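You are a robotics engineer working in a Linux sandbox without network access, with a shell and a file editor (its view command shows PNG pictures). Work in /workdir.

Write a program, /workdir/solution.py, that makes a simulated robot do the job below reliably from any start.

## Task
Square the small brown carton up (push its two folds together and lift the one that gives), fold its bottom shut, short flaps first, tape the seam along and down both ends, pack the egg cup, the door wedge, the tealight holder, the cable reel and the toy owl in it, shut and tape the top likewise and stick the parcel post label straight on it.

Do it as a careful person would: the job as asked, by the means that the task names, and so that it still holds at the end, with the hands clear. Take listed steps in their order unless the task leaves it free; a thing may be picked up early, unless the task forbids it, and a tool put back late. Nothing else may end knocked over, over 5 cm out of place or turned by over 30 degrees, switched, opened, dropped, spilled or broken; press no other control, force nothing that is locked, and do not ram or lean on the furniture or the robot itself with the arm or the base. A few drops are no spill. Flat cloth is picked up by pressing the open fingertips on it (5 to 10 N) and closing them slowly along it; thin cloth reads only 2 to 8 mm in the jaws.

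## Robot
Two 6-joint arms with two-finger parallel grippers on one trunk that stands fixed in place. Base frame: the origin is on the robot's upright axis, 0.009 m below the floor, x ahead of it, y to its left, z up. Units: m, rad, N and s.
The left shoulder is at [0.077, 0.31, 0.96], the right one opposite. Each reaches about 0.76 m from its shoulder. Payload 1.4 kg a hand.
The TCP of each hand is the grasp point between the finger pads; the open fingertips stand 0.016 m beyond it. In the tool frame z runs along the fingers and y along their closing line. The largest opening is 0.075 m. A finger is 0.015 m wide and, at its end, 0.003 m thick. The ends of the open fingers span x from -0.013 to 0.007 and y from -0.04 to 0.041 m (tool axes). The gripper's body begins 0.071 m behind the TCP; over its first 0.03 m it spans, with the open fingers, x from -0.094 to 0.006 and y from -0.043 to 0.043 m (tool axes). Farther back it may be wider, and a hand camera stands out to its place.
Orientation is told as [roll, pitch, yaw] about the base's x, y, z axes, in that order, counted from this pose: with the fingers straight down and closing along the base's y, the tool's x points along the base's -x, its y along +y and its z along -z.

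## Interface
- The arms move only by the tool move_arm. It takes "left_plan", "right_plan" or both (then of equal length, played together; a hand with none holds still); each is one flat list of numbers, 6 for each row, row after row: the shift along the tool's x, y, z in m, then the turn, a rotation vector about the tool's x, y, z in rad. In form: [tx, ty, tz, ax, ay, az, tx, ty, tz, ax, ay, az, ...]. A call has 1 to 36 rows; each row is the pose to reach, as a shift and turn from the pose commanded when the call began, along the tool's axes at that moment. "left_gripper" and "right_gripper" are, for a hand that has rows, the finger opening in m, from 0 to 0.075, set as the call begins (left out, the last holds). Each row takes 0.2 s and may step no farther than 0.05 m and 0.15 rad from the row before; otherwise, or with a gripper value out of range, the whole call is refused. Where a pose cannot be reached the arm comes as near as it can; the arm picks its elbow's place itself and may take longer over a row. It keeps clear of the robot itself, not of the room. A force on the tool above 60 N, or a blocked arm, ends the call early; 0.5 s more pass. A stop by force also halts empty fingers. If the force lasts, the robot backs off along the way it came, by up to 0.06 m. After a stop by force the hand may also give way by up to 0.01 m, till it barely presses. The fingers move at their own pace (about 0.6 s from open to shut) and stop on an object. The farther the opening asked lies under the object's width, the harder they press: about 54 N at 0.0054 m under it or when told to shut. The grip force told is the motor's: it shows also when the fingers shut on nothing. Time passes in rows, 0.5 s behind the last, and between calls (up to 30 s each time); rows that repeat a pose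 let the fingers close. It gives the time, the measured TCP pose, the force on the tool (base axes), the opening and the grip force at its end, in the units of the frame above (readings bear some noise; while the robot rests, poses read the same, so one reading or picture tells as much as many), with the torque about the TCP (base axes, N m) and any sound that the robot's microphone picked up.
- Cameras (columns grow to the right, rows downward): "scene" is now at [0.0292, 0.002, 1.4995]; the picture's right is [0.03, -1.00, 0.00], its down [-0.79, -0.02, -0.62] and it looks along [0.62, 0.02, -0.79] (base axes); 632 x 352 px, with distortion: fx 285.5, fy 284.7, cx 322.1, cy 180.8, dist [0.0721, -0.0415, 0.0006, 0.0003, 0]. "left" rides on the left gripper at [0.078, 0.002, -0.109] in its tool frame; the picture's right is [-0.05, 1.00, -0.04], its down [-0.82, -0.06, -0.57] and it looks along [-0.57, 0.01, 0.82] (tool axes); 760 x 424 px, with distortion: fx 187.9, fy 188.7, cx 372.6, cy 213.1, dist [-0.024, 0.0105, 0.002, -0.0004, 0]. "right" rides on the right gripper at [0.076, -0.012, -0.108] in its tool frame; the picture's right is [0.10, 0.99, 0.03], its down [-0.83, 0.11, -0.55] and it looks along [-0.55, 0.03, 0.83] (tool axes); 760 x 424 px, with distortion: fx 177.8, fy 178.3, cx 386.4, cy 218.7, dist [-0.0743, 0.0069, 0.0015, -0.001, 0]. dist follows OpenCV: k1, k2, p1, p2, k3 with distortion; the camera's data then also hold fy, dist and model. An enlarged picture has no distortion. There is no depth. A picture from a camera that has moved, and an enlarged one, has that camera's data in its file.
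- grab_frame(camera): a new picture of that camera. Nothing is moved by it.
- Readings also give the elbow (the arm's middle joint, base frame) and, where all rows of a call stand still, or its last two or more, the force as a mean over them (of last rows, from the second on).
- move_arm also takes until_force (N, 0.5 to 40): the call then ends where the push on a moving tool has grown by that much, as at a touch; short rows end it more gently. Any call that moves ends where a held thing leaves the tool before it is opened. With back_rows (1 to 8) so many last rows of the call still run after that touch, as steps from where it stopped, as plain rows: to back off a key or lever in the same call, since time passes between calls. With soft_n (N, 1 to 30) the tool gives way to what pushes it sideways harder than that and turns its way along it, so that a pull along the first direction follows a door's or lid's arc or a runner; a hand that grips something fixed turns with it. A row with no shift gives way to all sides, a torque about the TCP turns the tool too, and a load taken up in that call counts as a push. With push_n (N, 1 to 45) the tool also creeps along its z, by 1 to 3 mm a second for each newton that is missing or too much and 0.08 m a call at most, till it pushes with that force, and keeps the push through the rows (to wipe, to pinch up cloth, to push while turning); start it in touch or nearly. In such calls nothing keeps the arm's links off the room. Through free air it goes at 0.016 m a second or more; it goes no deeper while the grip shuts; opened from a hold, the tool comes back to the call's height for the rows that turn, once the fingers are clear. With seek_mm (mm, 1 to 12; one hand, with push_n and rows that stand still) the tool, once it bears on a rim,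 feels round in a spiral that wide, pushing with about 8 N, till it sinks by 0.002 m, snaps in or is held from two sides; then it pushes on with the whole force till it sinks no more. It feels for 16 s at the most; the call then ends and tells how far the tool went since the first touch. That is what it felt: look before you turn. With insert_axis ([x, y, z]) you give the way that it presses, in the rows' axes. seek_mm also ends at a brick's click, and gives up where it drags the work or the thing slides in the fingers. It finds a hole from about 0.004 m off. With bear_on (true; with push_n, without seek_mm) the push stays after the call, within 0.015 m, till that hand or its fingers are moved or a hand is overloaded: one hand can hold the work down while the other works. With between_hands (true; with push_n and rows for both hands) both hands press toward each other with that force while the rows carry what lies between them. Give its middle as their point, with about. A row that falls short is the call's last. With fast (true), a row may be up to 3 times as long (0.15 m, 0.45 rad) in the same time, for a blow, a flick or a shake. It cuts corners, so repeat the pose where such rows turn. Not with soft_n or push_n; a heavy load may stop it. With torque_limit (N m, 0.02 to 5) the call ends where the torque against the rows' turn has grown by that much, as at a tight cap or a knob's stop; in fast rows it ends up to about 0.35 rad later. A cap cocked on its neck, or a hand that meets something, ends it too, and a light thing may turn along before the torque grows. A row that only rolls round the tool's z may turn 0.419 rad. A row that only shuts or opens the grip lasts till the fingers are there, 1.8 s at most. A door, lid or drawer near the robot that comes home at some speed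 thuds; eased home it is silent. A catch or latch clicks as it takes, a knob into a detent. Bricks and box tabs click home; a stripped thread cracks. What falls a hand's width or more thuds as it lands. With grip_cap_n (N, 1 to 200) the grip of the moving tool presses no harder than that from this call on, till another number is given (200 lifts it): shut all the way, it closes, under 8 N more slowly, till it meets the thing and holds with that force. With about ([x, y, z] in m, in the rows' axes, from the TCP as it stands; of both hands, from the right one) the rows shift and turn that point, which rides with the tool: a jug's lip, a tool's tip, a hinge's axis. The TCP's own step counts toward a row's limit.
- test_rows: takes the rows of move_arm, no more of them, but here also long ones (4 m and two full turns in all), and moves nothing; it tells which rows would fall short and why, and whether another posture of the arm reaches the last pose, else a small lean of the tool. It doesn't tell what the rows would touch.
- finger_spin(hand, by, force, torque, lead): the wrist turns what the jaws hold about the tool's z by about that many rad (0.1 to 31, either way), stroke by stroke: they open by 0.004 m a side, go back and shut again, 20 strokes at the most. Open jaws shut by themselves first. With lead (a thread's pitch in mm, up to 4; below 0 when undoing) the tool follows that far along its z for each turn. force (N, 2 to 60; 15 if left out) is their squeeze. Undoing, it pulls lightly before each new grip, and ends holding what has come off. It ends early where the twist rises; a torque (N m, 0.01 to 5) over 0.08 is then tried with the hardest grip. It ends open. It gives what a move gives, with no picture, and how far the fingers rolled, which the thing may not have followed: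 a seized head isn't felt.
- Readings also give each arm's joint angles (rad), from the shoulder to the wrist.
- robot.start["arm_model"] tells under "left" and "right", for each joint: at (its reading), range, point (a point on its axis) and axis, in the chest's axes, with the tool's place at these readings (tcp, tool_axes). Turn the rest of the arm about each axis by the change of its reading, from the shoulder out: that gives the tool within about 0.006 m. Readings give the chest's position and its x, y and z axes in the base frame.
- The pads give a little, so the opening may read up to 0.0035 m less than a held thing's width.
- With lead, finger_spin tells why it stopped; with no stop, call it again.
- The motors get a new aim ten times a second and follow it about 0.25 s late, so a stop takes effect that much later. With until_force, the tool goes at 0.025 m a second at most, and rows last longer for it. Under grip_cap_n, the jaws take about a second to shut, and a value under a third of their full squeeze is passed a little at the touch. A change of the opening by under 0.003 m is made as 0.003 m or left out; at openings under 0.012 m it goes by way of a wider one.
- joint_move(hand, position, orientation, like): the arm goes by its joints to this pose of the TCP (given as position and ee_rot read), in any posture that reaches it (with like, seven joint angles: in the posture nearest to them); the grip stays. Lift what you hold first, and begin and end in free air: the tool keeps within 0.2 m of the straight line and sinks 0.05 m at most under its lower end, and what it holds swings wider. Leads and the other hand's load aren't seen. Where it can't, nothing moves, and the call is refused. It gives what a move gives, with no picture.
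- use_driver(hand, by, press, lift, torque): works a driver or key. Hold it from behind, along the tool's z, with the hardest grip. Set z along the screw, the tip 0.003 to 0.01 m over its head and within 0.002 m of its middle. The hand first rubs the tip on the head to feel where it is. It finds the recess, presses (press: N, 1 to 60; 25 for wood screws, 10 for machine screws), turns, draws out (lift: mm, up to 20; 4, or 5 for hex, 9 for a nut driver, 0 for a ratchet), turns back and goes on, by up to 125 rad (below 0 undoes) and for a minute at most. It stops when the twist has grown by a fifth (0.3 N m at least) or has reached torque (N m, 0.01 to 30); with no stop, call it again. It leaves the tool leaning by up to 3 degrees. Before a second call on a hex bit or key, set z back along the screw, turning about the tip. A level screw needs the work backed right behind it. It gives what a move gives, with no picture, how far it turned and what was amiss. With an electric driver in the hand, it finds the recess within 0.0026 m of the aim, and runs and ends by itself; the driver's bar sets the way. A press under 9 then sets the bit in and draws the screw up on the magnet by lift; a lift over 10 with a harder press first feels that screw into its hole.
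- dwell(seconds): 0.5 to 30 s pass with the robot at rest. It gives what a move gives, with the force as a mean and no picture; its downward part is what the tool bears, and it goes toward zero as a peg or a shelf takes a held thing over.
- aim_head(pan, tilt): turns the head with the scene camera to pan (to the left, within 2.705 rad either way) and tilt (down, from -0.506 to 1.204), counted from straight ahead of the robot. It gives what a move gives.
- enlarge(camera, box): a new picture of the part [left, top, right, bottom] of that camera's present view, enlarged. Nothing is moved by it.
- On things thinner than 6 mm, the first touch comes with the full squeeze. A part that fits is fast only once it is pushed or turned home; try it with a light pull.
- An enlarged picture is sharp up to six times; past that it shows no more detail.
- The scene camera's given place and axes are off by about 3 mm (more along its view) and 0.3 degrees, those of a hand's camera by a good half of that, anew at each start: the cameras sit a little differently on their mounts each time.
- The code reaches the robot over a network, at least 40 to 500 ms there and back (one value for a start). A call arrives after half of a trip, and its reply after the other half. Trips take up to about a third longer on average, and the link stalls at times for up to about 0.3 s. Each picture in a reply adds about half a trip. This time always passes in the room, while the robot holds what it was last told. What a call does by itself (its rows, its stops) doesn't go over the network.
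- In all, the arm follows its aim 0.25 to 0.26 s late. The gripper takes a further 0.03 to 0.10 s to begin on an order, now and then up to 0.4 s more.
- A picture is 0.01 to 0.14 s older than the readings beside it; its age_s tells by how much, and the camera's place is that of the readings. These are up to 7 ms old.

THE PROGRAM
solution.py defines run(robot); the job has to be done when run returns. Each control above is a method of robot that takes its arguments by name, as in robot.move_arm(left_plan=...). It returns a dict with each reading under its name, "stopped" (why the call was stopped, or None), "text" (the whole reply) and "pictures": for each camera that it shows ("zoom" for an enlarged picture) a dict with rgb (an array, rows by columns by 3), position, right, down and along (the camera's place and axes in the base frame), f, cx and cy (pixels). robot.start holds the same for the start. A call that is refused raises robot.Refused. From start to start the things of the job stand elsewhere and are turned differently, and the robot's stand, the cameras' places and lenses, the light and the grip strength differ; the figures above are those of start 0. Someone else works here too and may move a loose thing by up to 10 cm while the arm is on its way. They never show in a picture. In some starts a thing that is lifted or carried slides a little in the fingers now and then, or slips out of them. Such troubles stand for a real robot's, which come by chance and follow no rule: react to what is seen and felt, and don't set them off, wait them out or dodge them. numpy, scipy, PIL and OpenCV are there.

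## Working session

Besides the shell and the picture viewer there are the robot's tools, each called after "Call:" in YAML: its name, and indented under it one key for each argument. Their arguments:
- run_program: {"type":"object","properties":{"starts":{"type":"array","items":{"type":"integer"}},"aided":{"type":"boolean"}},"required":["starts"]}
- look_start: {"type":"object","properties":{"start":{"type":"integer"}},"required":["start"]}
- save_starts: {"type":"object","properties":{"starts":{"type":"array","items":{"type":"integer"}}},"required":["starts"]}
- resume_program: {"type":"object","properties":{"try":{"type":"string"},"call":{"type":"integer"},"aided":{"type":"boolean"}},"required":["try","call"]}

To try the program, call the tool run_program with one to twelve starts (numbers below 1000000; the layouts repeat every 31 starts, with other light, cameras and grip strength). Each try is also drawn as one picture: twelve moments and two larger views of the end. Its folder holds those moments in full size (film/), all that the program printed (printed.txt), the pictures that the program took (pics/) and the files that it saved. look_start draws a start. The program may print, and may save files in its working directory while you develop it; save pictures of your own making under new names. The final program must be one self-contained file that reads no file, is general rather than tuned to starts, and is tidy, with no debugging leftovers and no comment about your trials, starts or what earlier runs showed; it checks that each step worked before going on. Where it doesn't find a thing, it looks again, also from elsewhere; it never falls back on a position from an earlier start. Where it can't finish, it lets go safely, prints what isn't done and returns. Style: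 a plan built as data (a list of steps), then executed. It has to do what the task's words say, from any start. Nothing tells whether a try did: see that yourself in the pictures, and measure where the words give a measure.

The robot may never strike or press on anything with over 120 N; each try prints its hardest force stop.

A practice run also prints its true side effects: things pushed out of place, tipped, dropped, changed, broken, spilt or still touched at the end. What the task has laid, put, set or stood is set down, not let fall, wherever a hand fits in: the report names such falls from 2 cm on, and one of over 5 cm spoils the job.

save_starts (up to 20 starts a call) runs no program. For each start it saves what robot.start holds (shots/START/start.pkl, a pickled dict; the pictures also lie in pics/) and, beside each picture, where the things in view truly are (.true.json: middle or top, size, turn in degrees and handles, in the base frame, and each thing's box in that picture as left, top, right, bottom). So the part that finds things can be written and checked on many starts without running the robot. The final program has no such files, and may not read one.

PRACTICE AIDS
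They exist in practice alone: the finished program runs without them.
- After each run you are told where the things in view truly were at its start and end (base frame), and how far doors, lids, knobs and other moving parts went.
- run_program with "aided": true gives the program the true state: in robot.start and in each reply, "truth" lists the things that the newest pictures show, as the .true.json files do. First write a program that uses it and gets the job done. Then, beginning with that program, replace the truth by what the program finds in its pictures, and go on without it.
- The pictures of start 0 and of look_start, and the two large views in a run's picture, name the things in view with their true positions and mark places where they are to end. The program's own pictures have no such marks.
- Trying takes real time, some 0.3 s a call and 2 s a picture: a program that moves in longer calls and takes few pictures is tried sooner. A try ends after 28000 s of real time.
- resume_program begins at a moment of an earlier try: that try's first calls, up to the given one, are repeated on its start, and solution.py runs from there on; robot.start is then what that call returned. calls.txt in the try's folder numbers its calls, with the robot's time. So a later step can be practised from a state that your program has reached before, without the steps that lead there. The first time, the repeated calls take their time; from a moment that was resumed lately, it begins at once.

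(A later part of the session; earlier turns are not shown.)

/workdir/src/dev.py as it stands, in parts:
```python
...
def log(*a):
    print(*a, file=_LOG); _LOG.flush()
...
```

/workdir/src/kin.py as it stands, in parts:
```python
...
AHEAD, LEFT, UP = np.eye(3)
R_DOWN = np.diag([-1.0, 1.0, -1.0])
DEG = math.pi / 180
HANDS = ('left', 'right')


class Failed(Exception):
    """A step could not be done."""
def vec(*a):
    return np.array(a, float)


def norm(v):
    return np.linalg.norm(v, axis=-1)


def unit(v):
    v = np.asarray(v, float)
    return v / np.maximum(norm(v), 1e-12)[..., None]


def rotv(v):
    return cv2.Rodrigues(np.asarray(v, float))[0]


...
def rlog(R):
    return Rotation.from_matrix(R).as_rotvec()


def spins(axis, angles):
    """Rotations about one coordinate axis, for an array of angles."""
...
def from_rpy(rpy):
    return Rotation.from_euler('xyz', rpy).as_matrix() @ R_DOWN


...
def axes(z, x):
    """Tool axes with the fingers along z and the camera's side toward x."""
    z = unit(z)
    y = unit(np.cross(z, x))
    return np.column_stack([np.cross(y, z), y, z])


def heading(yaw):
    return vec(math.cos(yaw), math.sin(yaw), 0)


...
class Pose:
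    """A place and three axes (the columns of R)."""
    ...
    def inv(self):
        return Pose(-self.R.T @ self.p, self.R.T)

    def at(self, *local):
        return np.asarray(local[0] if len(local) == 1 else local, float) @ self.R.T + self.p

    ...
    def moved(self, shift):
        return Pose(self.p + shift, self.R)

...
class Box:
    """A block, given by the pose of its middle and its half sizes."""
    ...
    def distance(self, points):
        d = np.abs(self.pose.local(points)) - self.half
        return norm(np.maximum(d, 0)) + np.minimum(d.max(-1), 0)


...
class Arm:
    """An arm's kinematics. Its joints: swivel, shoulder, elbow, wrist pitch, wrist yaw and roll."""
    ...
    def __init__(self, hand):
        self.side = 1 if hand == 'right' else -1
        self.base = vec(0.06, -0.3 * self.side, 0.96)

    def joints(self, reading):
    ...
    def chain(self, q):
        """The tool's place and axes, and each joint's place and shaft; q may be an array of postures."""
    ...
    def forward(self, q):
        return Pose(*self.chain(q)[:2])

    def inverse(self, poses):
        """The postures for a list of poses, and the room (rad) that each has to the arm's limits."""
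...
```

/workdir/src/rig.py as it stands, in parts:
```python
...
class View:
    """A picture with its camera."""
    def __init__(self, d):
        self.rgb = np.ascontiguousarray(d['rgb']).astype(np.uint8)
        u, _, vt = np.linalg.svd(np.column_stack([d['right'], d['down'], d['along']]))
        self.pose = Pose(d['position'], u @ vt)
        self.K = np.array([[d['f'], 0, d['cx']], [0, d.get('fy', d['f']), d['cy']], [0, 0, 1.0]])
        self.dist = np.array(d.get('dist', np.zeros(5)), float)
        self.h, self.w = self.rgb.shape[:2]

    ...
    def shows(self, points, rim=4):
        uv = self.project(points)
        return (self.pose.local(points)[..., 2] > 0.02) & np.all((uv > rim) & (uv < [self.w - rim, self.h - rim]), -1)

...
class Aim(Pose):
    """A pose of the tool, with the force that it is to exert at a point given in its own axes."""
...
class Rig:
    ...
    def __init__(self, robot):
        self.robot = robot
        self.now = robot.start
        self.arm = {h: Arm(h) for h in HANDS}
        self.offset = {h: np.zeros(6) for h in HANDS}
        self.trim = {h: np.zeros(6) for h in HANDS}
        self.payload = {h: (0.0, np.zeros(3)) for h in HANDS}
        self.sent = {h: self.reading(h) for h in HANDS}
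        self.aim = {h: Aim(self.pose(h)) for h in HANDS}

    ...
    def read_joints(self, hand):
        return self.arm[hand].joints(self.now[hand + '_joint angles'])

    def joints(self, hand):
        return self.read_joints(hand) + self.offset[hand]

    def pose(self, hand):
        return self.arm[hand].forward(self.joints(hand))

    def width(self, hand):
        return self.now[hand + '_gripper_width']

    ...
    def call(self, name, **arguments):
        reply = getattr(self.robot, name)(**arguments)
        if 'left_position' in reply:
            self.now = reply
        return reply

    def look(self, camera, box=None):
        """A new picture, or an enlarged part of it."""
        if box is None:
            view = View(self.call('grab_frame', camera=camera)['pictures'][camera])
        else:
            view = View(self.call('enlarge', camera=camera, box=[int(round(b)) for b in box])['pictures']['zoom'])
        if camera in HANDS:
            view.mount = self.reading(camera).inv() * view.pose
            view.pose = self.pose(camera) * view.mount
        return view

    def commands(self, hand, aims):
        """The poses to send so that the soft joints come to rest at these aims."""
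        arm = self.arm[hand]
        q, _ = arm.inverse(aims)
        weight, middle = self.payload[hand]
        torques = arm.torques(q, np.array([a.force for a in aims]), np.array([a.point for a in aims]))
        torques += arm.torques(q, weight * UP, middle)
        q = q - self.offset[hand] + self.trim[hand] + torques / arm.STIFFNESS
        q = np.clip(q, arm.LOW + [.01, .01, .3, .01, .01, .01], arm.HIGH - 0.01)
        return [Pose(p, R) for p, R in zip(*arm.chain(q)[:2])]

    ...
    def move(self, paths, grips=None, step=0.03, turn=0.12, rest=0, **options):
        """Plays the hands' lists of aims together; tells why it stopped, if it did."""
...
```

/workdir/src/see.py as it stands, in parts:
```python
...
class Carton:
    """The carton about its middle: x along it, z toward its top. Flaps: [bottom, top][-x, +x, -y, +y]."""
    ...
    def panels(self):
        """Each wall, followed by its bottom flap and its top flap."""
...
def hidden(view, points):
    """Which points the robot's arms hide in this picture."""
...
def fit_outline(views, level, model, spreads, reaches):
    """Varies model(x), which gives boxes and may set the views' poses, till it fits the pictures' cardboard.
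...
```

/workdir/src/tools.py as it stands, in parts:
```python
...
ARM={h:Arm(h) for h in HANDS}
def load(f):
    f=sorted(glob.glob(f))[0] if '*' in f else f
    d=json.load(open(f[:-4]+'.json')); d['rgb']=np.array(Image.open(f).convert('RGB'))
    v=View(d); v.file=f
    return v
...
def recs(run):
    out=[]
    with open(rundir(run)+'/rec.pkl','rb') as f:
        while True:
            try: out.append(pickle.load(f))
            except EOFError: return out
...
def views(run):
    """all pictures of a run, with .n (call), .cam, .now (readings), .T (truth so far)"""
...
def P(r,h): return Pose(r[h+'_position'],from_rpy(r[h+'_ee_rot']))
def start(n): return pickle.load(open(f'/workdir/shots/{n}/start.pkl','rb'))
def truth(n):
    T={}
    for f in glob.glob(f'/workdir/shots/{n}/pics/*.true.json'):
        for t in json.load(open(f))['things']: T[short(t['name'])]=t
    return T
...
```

```bash
cd /workdir && cat > tmp/cal2.py <<'E'
import sys; sys.path.insert(0,'/workdir/src')
from tools import *
DATA=pickle.load(open('tmp/cal.pkl','rb'))
def grav(a,q):
    p,R,pts,sh=a.chain(q)
    ms=[(1,(pts[1]+pts[2])/2,1.3),(2,(pts[2]+pts[3])/2,0.9),(3,pts[4],0.45),(4,p+R@vec(-.044,0,-.13),0.4),(5,p+R@vec(-.02,0,-.08),0.5)]
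    t=np.zeros(6)
    for j,c,m in ms: t[:j+1]+=np.cross(sh[:j+1],c-pts[:j+1])@(-9.8*m*UP)
    return t
def fk(a,q,x):
    q=q+x[:6]+grav(a,q)*x[18:24]+x[42:48]*(q-vec(0,0,1.5,0,0,0))
    q=q-a.ZERO; p=a.base+x[6:9]; R=rotv(x[9:12])
    for i,s in enumerate(a.SHAFTS):
        R=R@spins(s,q[i]); p=p+R@a.LINKS[i]; R=R@rotv(x[24+3*i:27+3*i]) if i<5 else R
    return Pose(p,R@R_DOWN)*Pose(x[12:15],rotv(x[15:18]))
def test(name,S):
    idx=np.nonzero(S)[0]; E=[];L=[];X=[]
    for r,D in DATA.items():
        for h in HANDS:
            d=[e for e in D if e[0]==h]
            def res(y):
                x=np.zeros(48); x[idx]=y*S[idx]
                o=[]
                for _,q,T,s in d:
                    F=fk(ARM[h],q,x); o.append(np.r_[(F.p-T.p)/0.001,rlog(F.R@T.R.T)/0.004])
                return np.array(o).ravel()
            y=np.zeros(len(idx))
            for it in range(2):
                r0=res(y); J=np.column_stack([(res(y+1e-3*e)-r0)/1e-3 for e in np.eye(len(y))]); b=r0-J@y
                y=-np.linalg.solve(J.T@J+np.eye(len(y)),J.T@b)
            E.append((b+J@y).reshape(-1,6)); x=np.zeros(48); x[idx]=y*S[idx]; X.append(x)
            for k in range(len(d)):
                m=np.arange(len(b))//6!=k
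                yy=-np.linalg.solve(J[m].T@J[m]+np.eye(len(y)),J[m].T@b[m]); L.append(b[~m]+J[~m]@yy)
    E=np.vstack(E);L=np.array(L)
    print(name,'fit',np.round(np.sqrt((E**2).mean(0)),2),'loo',np.round(np.sqrt((L**2).mean(0)),2))
    return np.array(X)
def S(**k):
    s=np.zeros(48); s[:6]=0.03
    if 'base' in k: s[6:9]=0.003; s[9:12]=0.01
    if 'cam' in k: s[12:15]=0.002; s[15:18]=0.003
    if 'tool' in k: s[12:15]=0.005; s[15:18]=0.02
    if 'flex' in k: s[18:24]=[.002,.002,.002,.02,.02,.02]
    if 'link' in k: s[24:39]=0.01
    if 'gain' in k: s[42:48]=0.01
    return s
test('off',S()); test('base',S(base=1)); test('cam',S(cam=1)); test('tool',S(tool=1)); test('flex',S(flex=1));test('gain',S(gain=1)); test('link',S(link=1))
X=test('base cam',S(base=1,cam=1)); print(np.round(X[:,:6]/DEG,1)); print(np.round(np.c_[X[:,6:9]*1000,X[:,9:12]/DEG,X[:,12:15]*1000,X[:,15:18]/DEG],1))
X=test('base cam flex',S(base=1,cam=1,flex=1)); print(X[:,18:24])
test('base tool',S(base=1,tool=1));test('base cam link',S(base=1,cam=1,link=1)); test('base cam gain',S(base=1,cam=1,gain=1)); test('all',S(base=1,cam=1,gain=1,link=1,flex=1))
E
python3 tmp/cal2.py
```

```text
off fit [3.05 2.97 2.9  1.82 1.86 1.66] loo [3.27 3.25 3.27 1.99 2.09 1.74]
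base fit [2.13 1.85 1.63 1.32 1.54 1.08] loo [2.68 2.35 2.1  1.66 1.87 1.21]
cam fit [2.33 2.05 2.67 1.47 1.84 1.38] loo [2.88 2.57 3.23 1.73 2.22 1.54]
tool fit [2.32 2.04 2.67 1.45 1.87 1.37] loo [2.9  2.57 3.24 1.73 2.28 1.54]
flex fit [2.67 3.   1.7  1.89 1.9  1.58] loo [2.97 3.33 2.16 2.2  2.5  1.65]
gain fit [2.34 2.26 1.86 1.69 1.83 2.13] loo [2.72 2.55 2.44 1.97 2.49 2.42]
link fit [2.82 2.83 2.83 1.7  1.61 1.17] loo [3.43 3.55 3.35 2.16 1.9  1.44]
base cam fit [1.55 1.4  1.15 0.98 1.43 0.79] loo [2.33 2.05 1.7  1.35 1.85 0.97]
[[-0.  -0.3 -0.5  4.9  0.3 -2.7]
 [-0.2  1.  -0.2 -1.6  0.8  1.7]
 [ 0.1  0.6  0.  -2.9 -0.   0.3]
 [-0.2  0.7 -0.1 -2.   0.8  3.8]
 [-0.1 -0.2  1.5  0.3  0.5 -0.8]
 [-0.2 -0.5  0.9 -0.7 -0.5  2.1]
 [-0.1  0.9 -0.5  1.9  0.3 -0.6]
 [ 0.3  0.7 -0.8 -0.6 -1.7 -2.9]]
[[ 15.4  -1.   -8.3   0.5  -0.1  -0.    1.5   0.5  -1.8  -0.1  -0.3   0. ]
 [ -7.6  -0.7  -3.3   0.1  -1.1  -0.    1.7   1.3  -2.4   0.   -0.3  -0. ]
 [-11.2  -0.1   1.2   0.4  -0.6   0.   -1.3  -0.5  -0.2  -0.   -0.2  -0. ]
 [ -8.8  -0.4  -2.4   0.1  -0.7  -0.   -3.3   2.1   1.6  -0.   -0.2  -0. ]
 [  6.1  -2.5  -0.9   0.1  -0.5  -0.    1.3   0.8   0.1  -0.   -0.2   0. ]
 [  3.6   1.    0.5   0.3   0.1  -0.   -0.1   2.   -3.5   0.3  -0.2  -0. ]
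 [  4.7   1.5  -4.8   0.   -0.7  -0.   -2.2  -0.7   1.1  -0.1  -0.2   0. ]
 [ -5.8   0.2  -2.4   0.1  -0.3   0.   -1.1   2.    2.2  -0.   -0.1   0. ]]
base cam flex fit [1.54 1.35 0.98 0.79 1.17 0.72] loo [2.36 2.01 1.49 1.32 1.87 0.91]
[[-0.     -0.0013 -0.002   0.0121  0.0114 -0.0101]
 [-0.      0.0008  0.0007  0.0069  0.0186  0.0084]
 [-0.      0.001   0.0003  0.0071  0.0114  0.0198]
 [-0.      0.0012 -0.0001  0.0043  0.01    0.005 ]
 [-0.      0.0007  0.0011  0.0047  0.0139  0.0114]
 [-0.      0.0029 -0.0004 -0.0024  0.0118  0.0205]
 [-0.      0.0002  0.0012  0.008   0.0152  0.0038]
 [-0.     -0.      0.      0.0072  0.0159 -0.0106]]
base tool fit [1.56 1.39 1.13 0.96 1.44 0.79] loo [2.36 2.04 1.69 1.35 1.91 1.  ]
base cam link fit [1.45 1.32 1.07 1.05 1.32 0.69] loo [2.4  2.32 1.85 1.77 1.79 1.09]
base cam gain fit [1.45 1.38 1.06 0.77 1.2  0.73] loo [2.33 2.09 1.64 1.27 1.93 1.15]
all fit [1.37 1.2  0.91 0.74 1.05 0.62] loo [2.51 2.3  1.74 1.57 2.06 1.27]
```

```bash
cd /workdir && cat > tmp/cal3.py <<'E'
exec(open('tmp/cal2.py').read().split('def fk')[0])
def feats(a,q):
    p,R,pts,sh=a.chain(q); g=grav(a,q)
    J=np.vstack([np.cross(sh,p-pts).T,sh.T]); Z=np.zeros((3,3)); I=np.eye(3)
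    sk=lambda v:np.cross(I,v).T
    return dict(off=J*0.03,shift=np.vstack([I,Z])*0.015,tshift=np.vstack([R,Z])*0.015,cam=np.c_[np.vstack([R,Z])*0.002,np.vstack([Z,R])*0.003],
      rot=np.vstack([Z,I])*0.03,trot=np.vstack([Z,R])*0.03,brot=np.vstack([sk(p-a.base),I])*0.01,
      flex=J*g*vec(.002,.002,.002,.02,.02,.02),sign=J*np.tanh(g/0.1)*0.005,sin=np.c_[J*np.sin(q),J*np.cos(q)]*0.01,
      offp=J*0.02*vec(1,1,1,0,0,0)[:,None], sin2=np.c_[J*np.sin(2*q),J*np.cos(2*q)]*0.005)
SET=[]
for r,D in DATA.items():
    for h in HANDS:
        d=[e for e in D if e[0]==h]; w=vec(1,1,1,.25,.25,.25)*1000
        F=[feats(ARM[h],e[1]) for e in d]
        b=np.concatenate([np.r_[e[2].p-ARM[h].forward(e[1]).p,rlog(e[2].R@ARM[h].forward(e[1]).R.T)]*w for e in d])
        SET.append(({k:np.vstack([f[k]*w[:,None] for f in F]) for k in F[0]},b))
def test(names,show=0):
    E=[];L=[];X=[]
    for F,b in SET:
        J=np.hstack([F[k] for k in names.split()]); n=J.shape[1]
        y=np.linalg.solve(J.T@J+np.eye(n),J.T@b); E.append((b-J@y).reshape(-1,6)); X.append(y)
        for k in range(len(b)//6):
            m=np.arange(len(b))//6!=k
            L.append(b[~m]-J[~m]@np.linalg.solve(J[m].T@J[m]+np.eye(n),J[m].T@b[m]))
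    print('%-28s'%names,'fit',np.round(np.abs(np.vstack(E)).mean(0),2),'loo',np.round(np.abs(L).mean(0),2))
    if show: print(np.round(X,2))
for n in ('off','shift rot','shift trot','off shift','off tshift','off offp','off shift cam','off shift cam brot','off shift cam flex','off shift cam sign','off shift cam sin','off shift cam sin2','off shift cam rot','off shift cam trot','off rot cam','off shift cam flex sign','off shift cam flex sin brot'): test(n)
test('off shift cam flex',1)
E
python3 tmp/cal3.py
```

```text
off                          fit [2.52 2.3  2.3  1.42 1.42 1.34] loo [2.72 2.54 2.58 1.55 1.58 1.41]
shift rot                    fit [2.16 2.65 2.69 2.88 3.77 1.79] loo [2.38 2.91 2.95 3.15 4.14 1.99]
shift trot                   fit [2.16 2.65 2.69 4.99 5.44 2.29] loo [2.38 2.91 2.95 5.45 5.95 2.51]
off shift                    fit [1.67 1.49 1.42 1.2  1.25 0.98] loo [2.11 1.85 1.7  1.38 1.43 1.09]
off tshift                   fit [1.92 1.66 2.17 1.36 1.46 1.36] loo [2.37 2.04 2.65 1.5  1.62 1.42]
off offp                     fit [2.05 2.38 2.08 1.19 1.19 0.93] loo [2.38 2.73 2.62 1.37 1.39 1.05]
off shift cam                fit [1.14 1.15 0.91 1.03 1.15 0.71] loo [1.61 1.62 1.22 1.26 1.4  0.84]
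off shift cam brot           fit [1.15 1.16 0.81 0.78 1.01 0.63] loo [1.67 1.66 1.2  1.03 1.28 0.75]
off shift cam flex           fit [1.13 1.16 0.88 0.83 0.99 0.71] loo [1.66 1.65 1.28 1.15 1.47 0.87]
off shift cam sign           fit [1.12 1.15 0.9  0.93 1.04 0.74] loo [1.62 1.6  1.24 1.22 1.44 0.9 ]
off shift cam sin            fit [1.04 1.13 0.85 0.78 0.89 0.71] loo [1.65 1.73 1.33 1.2  1.44 1.09]
off shift cam sin2           fit [1.04 1.12 0.83 0.77 0.88 0.71] loo [1.65 1.76 1.36 1.15 1.4  1.03]
off shift cam rot            fit [1.16 1.15 0.92 0.78 0.99 0.64] loo [1.73 1.69 1.31 1.04 1.28 0.8 ]
off shift cam trot           fit [1.13 1.15 0.9  1.03 1.14 0.7 ] loo [1.61 1.62 1.22 1.26 1.42 0.83]
off rot cam                  fit [1.62 1.64 2.01 0.82 1.   0.66] loo [2.08 2.1  2.57 1.09 1.28 0.83]
off shift cam flex sign      fit [1.11 1.14 0.88 0.82 0.96 0.71] loo [1.64 1.62 1.29 1.17 1.48 0.88]
off shift cam flex sin brot  fit [1.04 1.08 0.69 0.54 0.73 0.53] loo [1.75 1.72 1.19 0.98 1.33 0.85]
off shift cam flex           fit [1.13 1.16 0.88 0.83 0.99 0.71] loo [1.66 1.65 1.28 1.15 1.47 0.87]
[[-0.06  0.17  0.06  2.66  0.28 -1.62  1.02 -0.08 -0.5   0.85  0.23 -0.9  -0.85 -1.17  0.15  0.   -0.5  -1.14  0.55  0.53 -0.75]
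 [-0.24  0.17 -0.26 -0.97  0.38  1.08 -0.62  0.01 -0.16  0.97  0.58 -1.32  0.27 -2.46 -0.15  0.    0.05  0.02  0.11 -0.84  1.03]
 [ 0.11  0.29 -0.35 -1.98  0.18 -0.11 -0.97  0.03  0.24 -0.56 -0.29  0.66 -0.64 -0.79  0.03  0.    0.44  0.55  0.48  0.34  0.84]
 [-0.15 -0.15 -0.11 -1.08  0.41  2.23 -0.59  0.01 -0.21 -1.55  1.22  0.44 -0.31 -1.84 -0.3   0.    0.5  -0.21  0.14 -0.52  0.49]
 [-0.08 -0.76  0.71  0.14  0.39 -0.65  0.41 -0.27 -0.12  0.84  0.47  0.26 -0.75 -0.77  0.03  0.    0.4   0.64  0.27  0.67  0.72]
 [-0.04 -1.12  0.71 -0.25 -0.25  1.06  0.44  0.01 -0.06  0.34  0.9  -2.2   1.29 -1.45 -0.17  0.    1.1   0.31 -0.11  0.34  0.65]
 [-0.09  0.11 -0.68  0.93  0.24 -0.47  0.27  0.1  -0.32 -0.94 -0.34  0.87 -1.03 -0.74  0.07  0.    0.12  0.96  0.45  0.51  0.01]
 [ 0.19  0.36 -0.5  -0.44 -0.97 -1.71 -0.46  0.01 -0.1  -0.64  0.92  1.32 -0.04 -0.99  0.11  0.   -0.09 -0.03  0.19 -0.19 -0.27]]
```

```bash
cd /workdir && cat > tmp/sag.py <<'E'
exec(open('tmp/cal2.py').read().split('def fk')[0])
for run in ('016_start3','016_start6','016_start18'):
    rs=recs(run)
    for h in HANDS:
        a=ARM[h]; E=[];D=[];G=[];E2=[];prev=None;PE=[]
        for i,r in enumerate(rs[:-1]):
            if r['name']=='joint_move' and r['args']['hand']==h:
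                C=Pose(r['args']['position'],from_rpy(r['args']['orientation'])); qc=a.inverse([C])[0][0]
                if rs[i+1]['name']=='dwell':
                    E.append(a.joints(r[h+'_joint angles'])-qc); E2.append(a.joints(rs[i+1][h+'_joint angles'])-qc); D.append(np.sign(qc-prev)); G.append(grav(a,qc)); PE.append(P(rs[i+1],h).p-C.p)
                prev=qc
        E,D,G,E2=map(np.array,(E,D,G,E2))
        o=[np.linalg.lstsq(np.c_[D[:,j],G[:,j]],E2[:,j],rcond=None)[0] for j in range(6)]
        print(run,h,'rms mrad',np.round(np.sqrt((E2**2).mean(0))*1000,1),'dir',np.round(np.array(o)[:,0]*1000,1),'grav',np.round(np.array(o)[:,1]*1000,1),'drift',np.round((E2-E).std(0)*1000,1),'mm',np.round(np.sqrt((np.array(PE)**2).mean(0))*1000,1))
E
python3 tmp/sag.py; sed -i "s/d\['cx'\]\], \[0, d.get('fy', d\['f'\]), d\['cy'\]\]/d['cx'] - 0.5], [0, d.get('fy', d['f']), d['cy'] - 0.5]/" src/rig.py; python3 tmp/cal1.py | grep start; python3 tmp/cal3.py | tail -11
```

```text
016_start3 left rms mrad [ 2.4 11.7 10.9 10.1  6.6  5. ] dir [ -1.9 -10.9  -8.5  -6.3  -3.8  -3.6] grav [  0.    0.    0.7  -1.6  10.  -22. ] drift [1.4 2.5 5.  5.5 1.3 2.3] mm [1.3 1.2 4.2]
016_start3 right rms mrad [1.9 8.5 7.8 5.8 7.5 3.2] dir [-1.1 -7.3 -5.9 -2.1 -6.7 -1.8] grav [ 0.  -0.2 -0.2  2.4  3.3  1.9] drift [1.8 0.  0.8 0.9 1.  1. ] mm [1.4 0.8 1.8]
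016_start6 left rms mrad [2.3 9.7 7.4 4.2 6.9 4.1] dir [-1.8 -9.5 -6.  -0.1 -4.8 -4.5] grav [  0.   -0.    0.    1.1   3.2 -18.5] drift [0.8 0.9 3.1 4.8 0.  3. ] mm [1.3 1.7 2.7]
016_start6 right rms mrad [2.6 7.5 6.3 6.7 7.5 5.3] dir [-1.6 -6.5 -5.1 -1.3 -6.2  1. ] grav [ 0.  -0.   0.1  2.1  4.7 70.2] drift [1.3 0.3 0.7 1.3 1.  1.5] mm [1.6 0.8 2.1]
016_start18 left rms mrad [ 3.  10.2  7.8  6.9  6.5  4.4] dir [-2.3 -9.9 -7.1 -6.6 -5.4 -3.6] grav [ 0.  -0.   0.1 -0.7  4.4  5.7] drift [1.3 1.3 3.2 2.9 1.5 2. ] mm [1.5 1.9 3.5]
016_start18 right rms mrad [ 4.   9.5  8.5  6.3 10.   5.5] dir [-2.7 -8.4 -7.7 -0.5 -9.9 -3. ] grav [ 0.  -0.3  0.1  2.  -1.7 51.6] drift [0.8 1.2 1.  2.3 0.4 1.2] mm [1.6 1.4 2.2]
016_start3 [ 1.6892  0.8091 10.2714] 0.010177224863777767 0.86 0.05015134811401367
016_start6 [3.9562 1.9475 2.1766] 0.5174279751317861 0.922077922077922 0.0462646484375
016_start0 [ 3.7174  2.6202 -3.3439] -0.08173627461230527 0.864516129032258 0.046648263931274414
016_start18 [-4.886  -9.3636  2.6779] -0.5302552611307935 0.8602941176470589 0.04558444023132324
off shift cam flex sign      fit [1.04 1.   0.89 0.85 0.93 0.67] loo [1.52 1.42 1.3  1.17 1.43 0.84]
off shift cam flex sin brot  fit [0.91 0.95 0.7  0.55 0.74 0.52] loo [1.5  1.54 1.16 0.97 1.36 0.85]
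off shift cam flex           fit [1.06 1.02 0.89 0.83 0.95 0.69] loo [1.52 1.46 1.3  1.14 1.36 0.83]
[[-0.07  0.23 -0.17  2.69  0.24 -1.68  0.98 -0.01 -0.65  0.77  0.7  -1.    0.17 -0.51  0.12  0.   -0.44 -0.85  0.5   0.22 -0.15]
 [-0.24  0.23 -0.46 -0.86  0.35  1.04 -0.63  0.01 -0.18  0.99  0.4  -0.93  0.98 -2.06 -0.13  0.    0.02  0.24  0.09 -0.82  0.78]
 [ 0.14  0.19 -0.14 -2.04  0.16 -0.19 -0.95 -0.05  0.25 -0.5  -0.45  0.67  0.05 -0.15  0.05  0.    0.5   0.48  0.39  0.3   0.63]
 [-0.18 -0.04 -0.3  -0.98  0.4   2.22 -0.6   0.03 -0.22 -1.48  0.97  0.77  0.24 -1.42 -0.29  0.    0.41 -0.06  0.12 -0.5   0.27]
 [-0.12 -0.99  0.82  0.19  0.41 -0.65  0.47 -0.28 -0.19  0.82  0.32  0.41 -0.    0.08  0.04  0.    0.55  0.56  0.27  0.76  0.28]
 [-0.02 -1.01  0.56 -0.19 -0.27  1.01  0.39 -0.02 -0.08  0.25  0.51 -1.88  1.51 -1.07 -0.13  0.    0.89  0.38 -0.06  0.3   0.31]
 [-0.11  0.12 -0.51  0.81  0.26 -0.51  0.3   0.07 -0.28 -0.82 -0.53  0.78 -0.5  -0.2   0.09  0.    0.09  0.89  0.4   0.42 -0.1 ]
 [ 0.21  0.08 -0.43 -0.42 -1.03 -1.76 -0.37  0.04 -0.13 -0.37  0.6   1.25  0.34 -0.72  0.14  0.    0.2   0.2   0.2  -0.07 -0.47]]
```

```bash
cd /workdir
cat > tmp/feas1.py <<'E'
import sys; sys.path.insert(0,'/workdir/src')
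from tools import *
ROLLER=vec(.235,-.033,0)
def gun(roller,d,al):
    n=np.cross(UP,d); x=rot(n,al)@-UP; R=np.column_stack([x,np.cross(n,x),n]); return Pose(roller-R@ROLLER,R)
def grasp(phi,rev,gx):
    z=vec(math.sin(phi),0,-math.cos(phi)); return Pose([gx,0,-0.004],axes(z,[1 if rev else -1,0,0]))
ST=[(-.126,-.05,range(-70,-14,10)),(-.126,0,range(-70,-14,10)),(-.113,.0125,range(-35,60,10)),(0,.0125,range(-35,70,10)),(.113,.0125,range(-35,70,10)),(.126,0,range(50,81,10)),(.126,-.05,range(50,81,10)),(.135,-.05,[25])]
POS=[(x,y) for x in (.38,.46,.54) for y in (-.32,-.22,-.12)]
out=[]
for hand in HANDS:
  for rev in (0,1):
    for phi in (-30,-15,0,15,30,45,60):
      G=grasp(phi*DEG,rev,0.02)
      for az in range(0,360,15):
        d=heading(az*DEG); base=[[gun(s*d+z*UP,d,a*DEG)*G for a in A] for s,z,A in ST]
        M=[]
        for H in (0.105,0.18):
          m=[]
          for st in base:
            mm=ARM[hand].inverse([p.moved(vec(x,y,.74+H)) for x,y in POS for p in st])[1].reshape(len(POS),-1).max(1); m.append(mm)
          M.append(np.min(m,0))
        out.append(((np.array(M)>0.05).sum(),hand,rev,phi,az,np.round(M[0],1),np.round(M[1],1)))
for hand in HANDS:
  for rev in (0,1):
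    for o in sorted([o for o in out if o[1]==hand and o[2]==rev],key=lambda o:-o[0]-0.01*np.minimum(o[5],o[6]).sum())[:9]: print(*o)
E
python3 tmp/feas1.py
```

```text
0 left 0 -30 30 [-0.6 -0.6 -0.5 -0.6 -0.5 -0.4 -1.  -0.5 -0.4] [-0.6 -0.6 -0.5 -0.6 -0.5 -0.4 -0.9 -0.5 -0.4]
0 left 0 -15 30 [-0.6 -0.6 -0.5 -0.6 -0.5 -0.5 -0.8 -0.5 -0.5] [-0.6 -0.6 -0.5 -0.6 -0.5 -0.5 -0.8 -0.5 -0.5]
0 left 0 0 30 [-0.6 -0.6 -0.6 -0.6 -0.6 -0.6 -0.7 -0.6 -0.6] [-0.6 -0.6 -0.6 -0.6 -0.6 -0.6 -0.8 -0.6 -0.6]
0 left 0 0 45 [-0.6 -0.6 -0.6 -0.6 -0.6 -0.6 -0.7 -0.6 -0.6] [-0.6 -0.6 -0.6 -0.7 -0.6 -0.6 -0.7 -0.6 -0.6]
0 left 0 -15 45 [-0.7 -0.6 -0.6 -0.7 -0.6 -0.6 -0.8 -0.6 -0.6] [-0.7 -0.6 -0.6 -0.7 -0.6 -0.6 -0.8 -0.6 -0.6]
0 left 0 -30 15 [-0.5 -0.4 -0.4 -0.9 -0.4 -0.3 -1.4 -1.  -0.6] [-0.5 -0.4 -0.3 -0.8 -0.4 -0.3 -1.3 -0.9 -0.5]
0 left 0 -15 15 [-0.5 -0.5 -0.4 -0.8 -0.5 -0.4 -1.3 -0.9 -0.6] [-0.5 -0.5 -0.4 -0.8 -0.5 -0.4 -1.3 -0.9 -0.6]
0 left 0 -30 45 [-0.8 -0.7 -0.6 -0.9 -0.6 -0.6 -1.  -0.6 -0.5] [-0.8 -0.7 -0.6 -0.8 -0.6 -0.6 -1.  -0.6 -0.5]
0 left 0 15 45 [-0.8 -0.7 -0.7 -0.8 -0.7 -0.8 -0.8 -0.7 -0.8] [-0.8 -0.7 -0.7 -0.8 -0.7 -0.8 -0.9 -0.7 -0.8]
11 left 1 -15 45 [-0.5  0.2  0.1 -0.6  0.2  0.3 -0.7  0.1  0.4] [-0.6  0.2  0.4 -0.7  0.1  0.5 -0.8 -0.1  0.3]
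8 left 1 -15 30 [ 0.1  0.4  0.1 -0.3  0.1  0.1 -0.9 -0.5 -0.3] [ 0.   0.5  0.3 -0.4 -0.   0.2 -0.9 -0.6 -0.4]
7 left 1 0 45 [-0.6  0.1  0.5 -0.7  0.1  0.7 -0.9 -0.1  0.1] [-0.8 -0.   0.7 -0.9 -0.1  0.6 -1.  -0.3  0. ]
6 left 1 -30 30 [ 0.1  0.1 -0.1 -0.3  0.1 -0.1 -0.8 -0.4 -0.2] [ 0.1  0.2  0.  -0.3  0.1  0.  -0.8 -0.4 -0.2]
6 left 1 -30 45 [-0.5 -0.1 -0.3 -0.6  0.1 -0.1 -0.7  0.   0.2] [-0.5  0.1 -0.  -0.6  0.2  0.1 -0.8 -0.   0.4]
5 left 1 0 30 [-0.   0.4  0.6 -0.5 -0.2  0.1 -1.1 -0.8 -0.5] [-0.2  0.3  0.5 -0.6 -0.3 -0.1 -1.2 -0.9 -0.7]
5 left 1 -15 60 [-1.1 -0.3 -0.1 -1.2 -0.4  0.1 -1.3 -0.5  0.2] [-1.2 -0.4  0.3 -1.2 -0.5  0.3 -1.4 -0.6  0.1]
4 left 1 15 45 [-1.  -0.2  0.5 -1.  -0.3  0.4 -1.2 -0.4 -0.2] [-1.2 -0.5  0.2 -1.2 -0.5  0.2 -1.3 -0.6 -0.4]
3 left 1 0 60 [-1.2 -0.4  0.3 -1.3 -0.5  0.2 -1.5 -0.7  0. ] [-1.4 -0.6  0.1 -1.4 -0.7  0.  -1.6 -0.9 -0.1]
0 right 0 0 105 [-0.6 -0.6 -0.6 -0.6 -0.6 -0.6 -0.6 -0.6 -0.6] [-0.6 -0.6 -0.6 -0.6 -0.6 -0.6 -0.6 -0.6 -0.6]
0 right 0 0 90 [-0.6 -0.6 -0.7 -0.6 -0.6 -0.6 -0.6 -0.6 -0.6] [-0.6 -0.6 -0.6 -0.6 -0.6 -0.6 -0.6 -0.6 -0.6]
0 right 0 -15 105 [-1.1 -0.7 -0.7 -0.6 -0.5 -0.5 -0.6 -0.6 -0.5] [-0.6 -0.5 -0.4 -0.6 -0.5 -0.5 -0.6 -0.6 -0.5]
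0 right 0 -15 90 [-0.7 -0.8 -1.1 -0.5 -0.5 -0.7 -0.6 -0.5 -0.4] [-0.5 -0.5 -0.6 -0.5 -0.5 -0.4 -0.6 -0.5 -0.4]
0 right 0 15 135 [-0.9 -0.7 -0.8 -0.4 -0.7 -0.7 -0.5 -0.6 -0.6] [-0.4 -0.7 -0.8 -0.4 -0.7 -0.7 -0.5 -0.6 -0.6]
0 right 0 0 120 [-1.5 -0.6 -0.6 -0.6 -0.6 -0.6 -0.6 -0.6 -0.6] [-0.6 -0.6 -0.6 -0.6 -0.6 -0.6 -0.6 -0.6 -0.6]
0 right 0 -30 90 [-1.1 -0.9 -1.1 -0.7 -0.6 -0.7 -0.5 -0.4 -0.4] [-0.7 -0.7 -1.  -0.5 -0.4 -0.6 -0.5 -0.4 -0.4]
0 right 0 0 75 [-0.6 -0.8 -1.6 -0.6 -0.6 -0.6 -0.6 -0.6 -0.6] [-0.6 -0.6 -0.6 -0.6 -0.6 -0.6 -0.6 -0.6 -0.6]
0 right 0 15 120 [-0.7 -0.8 -0.9 -0.7 -0.7 -0.8 -0.6 -0.7 -0.7] [-0.7 -0.8 -0.9 -0.7 -0.7 -0.8 -0.6 -0.7 -0.7]
18 right 1 15 105 [0.4 0.3 0.3 0.5 0.5 0.4 0.4 0.6 0.5] [0.4 0.3 0.3 0.5 0.5 0.4 0.1 0.5 0.3]
18 right 1 0 105 [0.1 0.3 0.3 0.2 0.4 0.4 0.3 0.4 0.6] [0.4 0.5 0.4 0.5 0.7 0.6 0.6 0.7 0.7]
18 right 1 0 90 [0.3 0.3 0.1 0.4 0.4 0.3 0.5 0.5 0.2] [0.5 0.4 0.3 0.7 0.5 0.4 0.7 0.7 0.1]
17 right 1 0 120 [-0.   0.2  0.3  0.1  0.2  0.4  0.1  0.3  0.4] [0.2 0.4 0.6 0.2 0.5 0.7 0.1 0.5 0.7]
14 right 1 15 120 [ 0.2  0.4  0.4  0.3  0.5  0.6 -0.2  0.3  0.5] [ 0.2  0.4  0.4 -0.   0.4  0.6 -0.4 -0.   0.3]
13 right 1 15 90 [ 0.3  0.2  0.1  0.5  0.3  0.   0.6  0.4 -0.2] [ 0.3  0.2 -0.2  0.5  0.3 -0.2  0.6  0.2 -0.4]
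12 right 1 0 75 [ 0.3  0.  -0.1  0.4  0.2 -0.   0.5  0.2 -0.4] [ 0.4  0.2  0.1  0.5  0.4 -0.2  0.6  0.1 -0.5]
12 right 1 0 135 [-0.2  0.   0.2 -0.2  0.1  0.2 -0.2  0.1  0.2] [ 0.1  0.2  0.5  0.1  0.2  0.5 -0.4 -0.   0.2]
11 right 1 -15 105 [-0.5 -0.2 -0.3 -0.3 -0.1 -0.1 -0.1  0.1  0.1] [0.1 0.1 0.2 0.2 0.2 0.2 0.2 0.3 0.3]
```

```bash
cd /workdir && python3 - <<'E'
import re
s=open('src/rig.py').read()
s=s.replace('''        self.trim = {h: np.zeros(6) for h in HANDS}
        self.payload = {h: (0.0, np.zeros(3)) for h in HANDS}
''','''        self.lens = {h: Pose(np.zeros(3)) for h in HANDS}
        self.payload = {h: (0.0, np.zeros(3)) for h in HANDS}
        self.held = {h: None for h in HANDS}
        self.obstacles = {'stand': [Box(Pose([0.045, 0, 0.6]), (0.115, 0.41, 0.295)),
                                    Box(Pose([-0.04, 0, 1.2]), (0.05, 0.05, 0.4))]}
''')
s=s.replace('''            view.pose = self.pose(camera) * view.mount
        return view
''','''            view.pose = self.pose(camera) * self.lens[camera] * view.mount
        view.arms = tuple(np.concatenate(part) for part in zip(*(self.balls(h) for h in HANDS)))
        return view

    def balls(self, hand, q=None, opening=None):
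        return self.arm[hand].balls(self.joints(hand) if q is None else q,
                                    self.width(hand) if opening is None else opening, self.held[hand])

    def room(self, hand, q, opening=None, ignore=(), other=None):
        """For each of these postures, how far the arm stays from the obstacles, the other arm and itself."""
        middles, radii = self.balls(hand, q, opening)
        gaps = [box.distance(middles) for name, boxes in self.obstacles.items() if name not in ignore for box in boxes]
        if 'arm' not in ignore:
            theirs, sizes = self.balls(OTHER[hand], other)
            gaps.append((norm(middles[:, :, None] - theirs[..., None, :, :]) - sizes).min(-1))
        own = norm(middles[:, 31:-7, None] - middles[:, None, -7:-2]) - radii[31:-7, None] - radii[-7:-2]
        return np.minimum((np.min(gaps, 0) - radii).min(1), own.min((1, 2)) + 0.02)

    def route(self, hand, start, goal, opening=None, margin=0.02):
        """Postures that lead from start to goal clear of everything: two random trees, then short cuts."""
        ends = np.array([start, goal])
        at_ends = np.minimum(self.room(hand, ends, opening) - 0.002, margin)
        weights = vec(1, 1, 1, 0.6, 0.6, 0.4)

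        def line(a, b):
            return np.linspace(a, b, 2 + int(np.abs((b - a) * weights).sum() / 0.06))

        def clear(a, b):
            q = line(a, b)
            need = (at_ends + 0.04 * norm((q[:, None] - ends) * weights)).min(1)
            return np.all(self.room(hand, q, opening) >= np.minimum(need, margin))

        random = np.random.default_rng(0)
        low, high = np.maximum(Arm.LOW + [0, .3, .5, .1, .1, .1], ends.min(0) - 0.9), np.minimum(Arm.HIGH - .1, ends.max(0) + 0.9)
        trees, way = ([[start]], [[goal]]), [start, goal] if clear(start, goal) else None
        for attempt in range(0 if way else 1500):
            mine, theirs = trees if attempt % 2 else trees[::-1]
            target = low + (high - low) * random.random(6)
            branch = min(mine, key=lambda b: norm((b[-1] - target) * weights))
            new = branch[-1] + (target - branch[-1]) * min(1, random.uniform(0.1, 0.6) / norm((target - branch[-1]) * weights))
            if clear(branch[-1], new):
                mine.append(branch + [new])
                facing = min(theirs, key=lambda b: norm((b[-1] - new) * weights))
                if clear(new, facing[-1]):
                    way = (mine[-1] + facing[::-1])[::1 if attempt % 2 else -1]
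                    break
        if way is None:
            raise Failed('the %s arm finds no free way' % hand)
        for _ in range(40 if len(way) > 2 else 0):
            i, j = sorted(random.choice(len(way) - 1, 2, replace=False))
            a, b = (way[k] + random.random() * (way[k + 1] - way[k]) for k in (i, j))
            if clear(a, b):
                way[i + 1:j + 1] = [a, b]
        return np.vstack([np.linspace(a, b, 2 + int(np.abs(b - a).max() / 0.1))[1:] for a, b in zip(way, way[1:])])

    def travel(self, hand, goal, opening=None):
        """Goes through free air to a pose, and sets the fingers on the way."""
        arm = self.arm[hand]
        q, slack = arm.inverse([self.aim[hand], goal])
        if slack[1] < 0:
            raise Failed('the %s arm cannot reach there' % hand)
        way = self.route(hand, q[0], q[1], max(self.width(hand), opening or 0))
        path = [arm.forward(posture) for posture in way[:-1]] + [goal]
        stopped = self.move({hand: path}, None if opening is None else {hand: opening}, step=0.048, turn=0.14, rest=1)
        if stopped:
            raise Failed('the %s arm was stopped on its way: %s' % (hand, stopped))
''')
s=s.replace("q - self.offset[hand] + self.trim[hand] + torques","q - self.offset[hand] + torques")
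s=s.replace("return [Pose(p, R) for p, R in zip(*arm.chain(q)[:2])]","return [Pose(p - arm.shift, R) for p, R in zip(*arm.chain(q)[:2])]")
open('src/rig.py','w').write(s)
s=open('src/kin.py').read()
s=s.replace("HANDS = ('left', 'right')\n","HANDS = ('left', 'right')\nOTHER = {'left': 'right', 'right': 'left'}\n")
s=s.replace('''        self.base = vec(0.06, -0.3 * self.side, 0.96)
''','''        self.shift = np.zeros(3)

    @property
    def base(self):
        return vec(0.06, -0.3 * self.side, 0.96) + self.shift
''')
open('src/kin.py','w').write(s)
E
cat > src/calib.py <<'E'
from see import *  # LOCAL

# ---------------------------------------------------------------- where the hands truly are

PARK = {'left': Pose([0.10, 0.52, 1.0], from_rpy([0, 0, 1.3])), 'right': Pose([0.10, -0.52, 1.0], from_rpy([0, 0, -1.3]))}


def flat_carton(x, y, level, yaw):
    u = heading(yaw)
    return Carton(Pose([x, y, level + 0.0061], np.column_stack([u, -UP, np.cross(UP, u)])))


def viewing_postures(rig, hand, carton, count):
    """Postures, as unlike as can be, in which the hand's camera sees most of the flat carton's rim from near by."""
    arm, view = rig.arm[hand], View(rig.robot.start['pictures'][hand])
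    mount = Pose(rig.robot.start[hand + '_position'], from_rpy(rig.robot.start[hand + '_ee_rot'])).inv() * view.pose
    rim = carton.pose.at([(u, 0, v) for u in np.linspace(-.185, .185, 7) for v in (-.125, .125)] +
                         [(u, 0, v) for u in (-.185, .185) for v in (-.09, -.03, .03, .09)])
    postures = np.random.default_rng(0).uniform([-1.2, -.5, .8, -1.2, -1.2, -1.8], [1.2, 1.1, 2.6, 1.3, 1.2, 1.8], (12000, 6))
    tips = arm.chain(postures)[0] - carton.pose.p
    postures = postures[(norm(tips) < 0.42) & (tips[:, 2] > 0.1)][:2500]
    good = []
    for q in postures[rig.room(hand, postures, ignore=['arm']) > 0.055]:
        view.pose, view.arms = arm.forward(q) * mount, rig.balls(hand, q)
        away = view.pose.p - carton.pose.p
        if norm(away) < 0.5 and unit(away)[2] > 0.55:
            good.append(((view.shows(rim, 15) & ~hidden(view, rim)).mean() - norm(away), q))
    good = np.array([q for _, q in sorted(good, key=lambda g: -g[0])[:60]])
    if len(good) < count:
        raise Failed('the %s hand finds no place to look at the carton from' % hand)
    picked = [0]
    while len(picked) < count:
        picked.append(norm((good[:, None] - good[picked]) * [2, 2, 2, 1, 1, .7]).min(1).argmax())
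    return sorted(good[picked], key=lambda q: q[5])


def fit_arm(hand, views, carton, level):
    """The joint offsets, shift and camera mount with which all these pictures show the carton where it is."""
    arm, boxes = Arm(hand), carton.panels()

    def model(x):
        arm.shift = x[6:9]
        for view in views:
            view.pose = arm.forward(view.q + x[:6]) * Pose(x[9:12], rotv(x[12:])) * view.mount
            view.arms = arm.balls(view.q + x[:6], view.opening)
        return boxes

    spreads = vec(.008, .01, .012, .04, .025, .04, .012, .008, .01, .002, .002, .002, .003, .003, .003)
    return fit_outline(views, level, model, spreads, (0.2, 0.14, 0.08, 0.05, 0.03, 0.02, 0.015))


def calibrate(rig, hand, carton, level):
    views = []
    for q in viewing_postures(rig, hand, carton, 6):
        rig.travel(hand, rig.arm[hand].forward(q))
        rig.call('dwell', seconds=0.5)
        views.append(rig.look(hand))
        views[-1].q, views[-1].opening = rig.read_joints(hand), rig.width(hand)
    x, share = fit_arm(hand, views, carton, level)
    log('calib', hand, np.round(x[:6] / DEG, 1), np.round(x[6:12] * 1000, 1), share)  # DEV
    if share < 0.6:
        raise Failed('the %s hand does not find the carton where the head saw it' % hand)
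    rig.offset[hand], rig.arm[hand].shift, rig.lens[hand] = x[:6], x[6:9], Pose(x[9:12], rotv(x[12:]))
    rig.aim[hand] = Aim(rig.pose(hand))
    rig.travel(hand, PARK[hand])
E
cat > tmp/cal4.py <<'E'
import sys; sys.path.insert(0,'/workdir/src')
from tools import *
from calib import *
for r in ('016_start3','016_start6','016_start18'):
    vs=views(r); c=vs[1].T['carton']; zt=c['centre'][2]-0.00175
    x0=np.r_[(vec(*c['centre'])+0.075*heading(c['yaw']*DEG))[:2],zt,c['yaw']*DEG]
    x,s=fit_outline([vs[1]],zt,lambda x:flat_carton(*(x0+x)).panels(),vec(.02,.02,.02,.1),(0.02,0.008,0.004,0.003))
    C=flat_carton(*(x0+x))
    for h in HANDS:
        V=[v for v in vs if v.cam==h]; out=[]
        for v in V: v.opening=0.075
        qs=ARM[h].inverse([Pose([.45,-ARM[h].side*0.18-.15,.76],from_rpy([ARM[h].side*0.7,0,0])),Pose([.45,-.15,.9],from_rpy([0,-.6,0])),Pose([.45,-.2,1.05],from_rpy([0,-1.5,0]))])[0]
        for sub in (V,V[:6],V[6:]):
            t=time.time(); y,s=fit_arm(h,sub,C,zt); out.append(ARM[h].chain(qs+y[:6])[0]+y[6:9])
            print(r,h,np.round(y[:6]/DEG,1),np.round(y[6:12]*1000),'%.2f %.1fs'%(s,time.time()-t),np.round((out[-1]-out[0]).ravel()*1000))
E
python3 tmp/cal4.py
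```

```text
016_start3 left [-0.2  0.7  0.   4.3  0.4 -3. ] [20. -1.  8.  0.  0. -3.] 0.68 1.2s [0. 0. 0. 0. 0. 0. 0. 0. 0.]
016_start3 left [-0.1  0.6 -0.3  4.3  0.4 -3. ] [17.  1.  6.  0.  1. -1.] 0.83 0.6s [-0.  2. -1. -2.  2. -1. -2.  2.  0.]
016_start3 left [-0.2  0.7 -0.4  4.6  0.5 -2.8] [21. -0.  9.  2. -2. -1.] 0.74 0.6s [ 2. -0.  2.  1.  1.  2.  1.  0.  3.]
016_start3 right [-0.5  0.6 -0.3 -1.3  0.9  1.7] [-1.  1. 11.  2.  0. -3.] 0.78 1.2s [0. 0. 0. 0. 0. 0. 0. 0. 0.]
016_start3 right [-0.2  0.2  0.7 -2.   1.1  1.2] [-1. -3. 14.  0.  2. -2.] 0.80 0.6s [-1. -1.  2. -2. -2.  1. -2. -3.  0.]
016_start3 right [-0.4  0.3 -0.1 -1.4  0.7  1.6] [-2.  2. 11.  1.  0. -3.] 0.84 0.6s [-1.  1. -0. -1.  1.  0. -2.  1.  0.]
016_start6 left [-0.1  1.1  0.3 -3.6  0.4 -0. ] [-7.  2.  8. -1. -1.  0.] 0.79 1.2s [0. 0. 0. 0. 0. 0. 0. 0. 0.]
016_start6 left [-0.1  1.7 -0.  -3.3  0.4 -0. ] [-5.  1. 13. -2. -2. -1.] 0.80 0.6s [ 1. -1.  1.  1. -1. -0.  2. -3. -1.]
016_start6 left [-0.   0.1  0.2 -2.9  0.2 -0. ] [-6.  1.  1. -2. -1. -1.] 0.87 0.6s [ 3. -2.  0.  0.  0.  1.  1.  1.  1.]
016_start6 right [-0.3  0.1 -0.4 -1.4  0.8  3.9] [-2.  3.  1. -3.  1.  2.] 0.81 1.2s [0. 0. 0. 0. 0. 0. 0. 0. 0.]
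016_start6 right [-0.2  0.  -0.1 -1.7  0.8  3.6] [-2.  2.  2. -2.  2.  2.] 0.84 0.6s [-1. -0.  0. -1. -1. -0. -1. -1. -0.]
016_start6 right [-0.3 -0.  -0.6 -1.2  0.7  3.9] [-2.  4. -1. -4.  1.  2.] 0.88 0.6s [ 0.  0. -1. -0.  1. -1. -0.  0. -1.]
016_start18 left [-0.4  0.2  0.6  1.1  0.2 -0.4] [ 8. -7.  1. -1. -1. -1.] 0.66 1.2s [0. 0. 0. 0. 0. 0. 0. 0. 0.]
016_start18 left [-0.4  0.7  0.3  1.1  0.1 -0.4] [ 8. -8.  2. -1. -1. -2.] 0.66 0.6s [-0. -1. -1. -0. -1. -1.  0. -2. -1.]
016_start18 left [-0.8 -0.8  1.   1.4  0.5 -0.1] [10. -7. -3. -2. -2. -1.] 0.77 0.6s [ 1. -2.  2. -0. -1.  4. -2.  1.  3.]
016_start18 right [ 0.5  0.7 -0.3 -0.8 -1.8 -3.2] [-5. -9.  1.  1.  2. -2.] 0.68 1.2s [0. 0. 0. 0. 0. 0. 0. 0. 0.]
016_start18 right [ 0.3  0.7 -1.1 -0.2 -1.7 -2.9] [-7. -9.  1.  2.  1.  1.] 0.79 0.6s [ 0. -2.  1. -0. -0.  2. -0. -0.  3.]
016_start18 right [ 0.5 -0.6 -0.1 -0.6 -1.7 -3.3] [ -9. -10.  -3.  -1.  -0.   1.] 0.87 0.6s [-1. -2.  3. -5. -1.  3. -7. -2.  1.]
```

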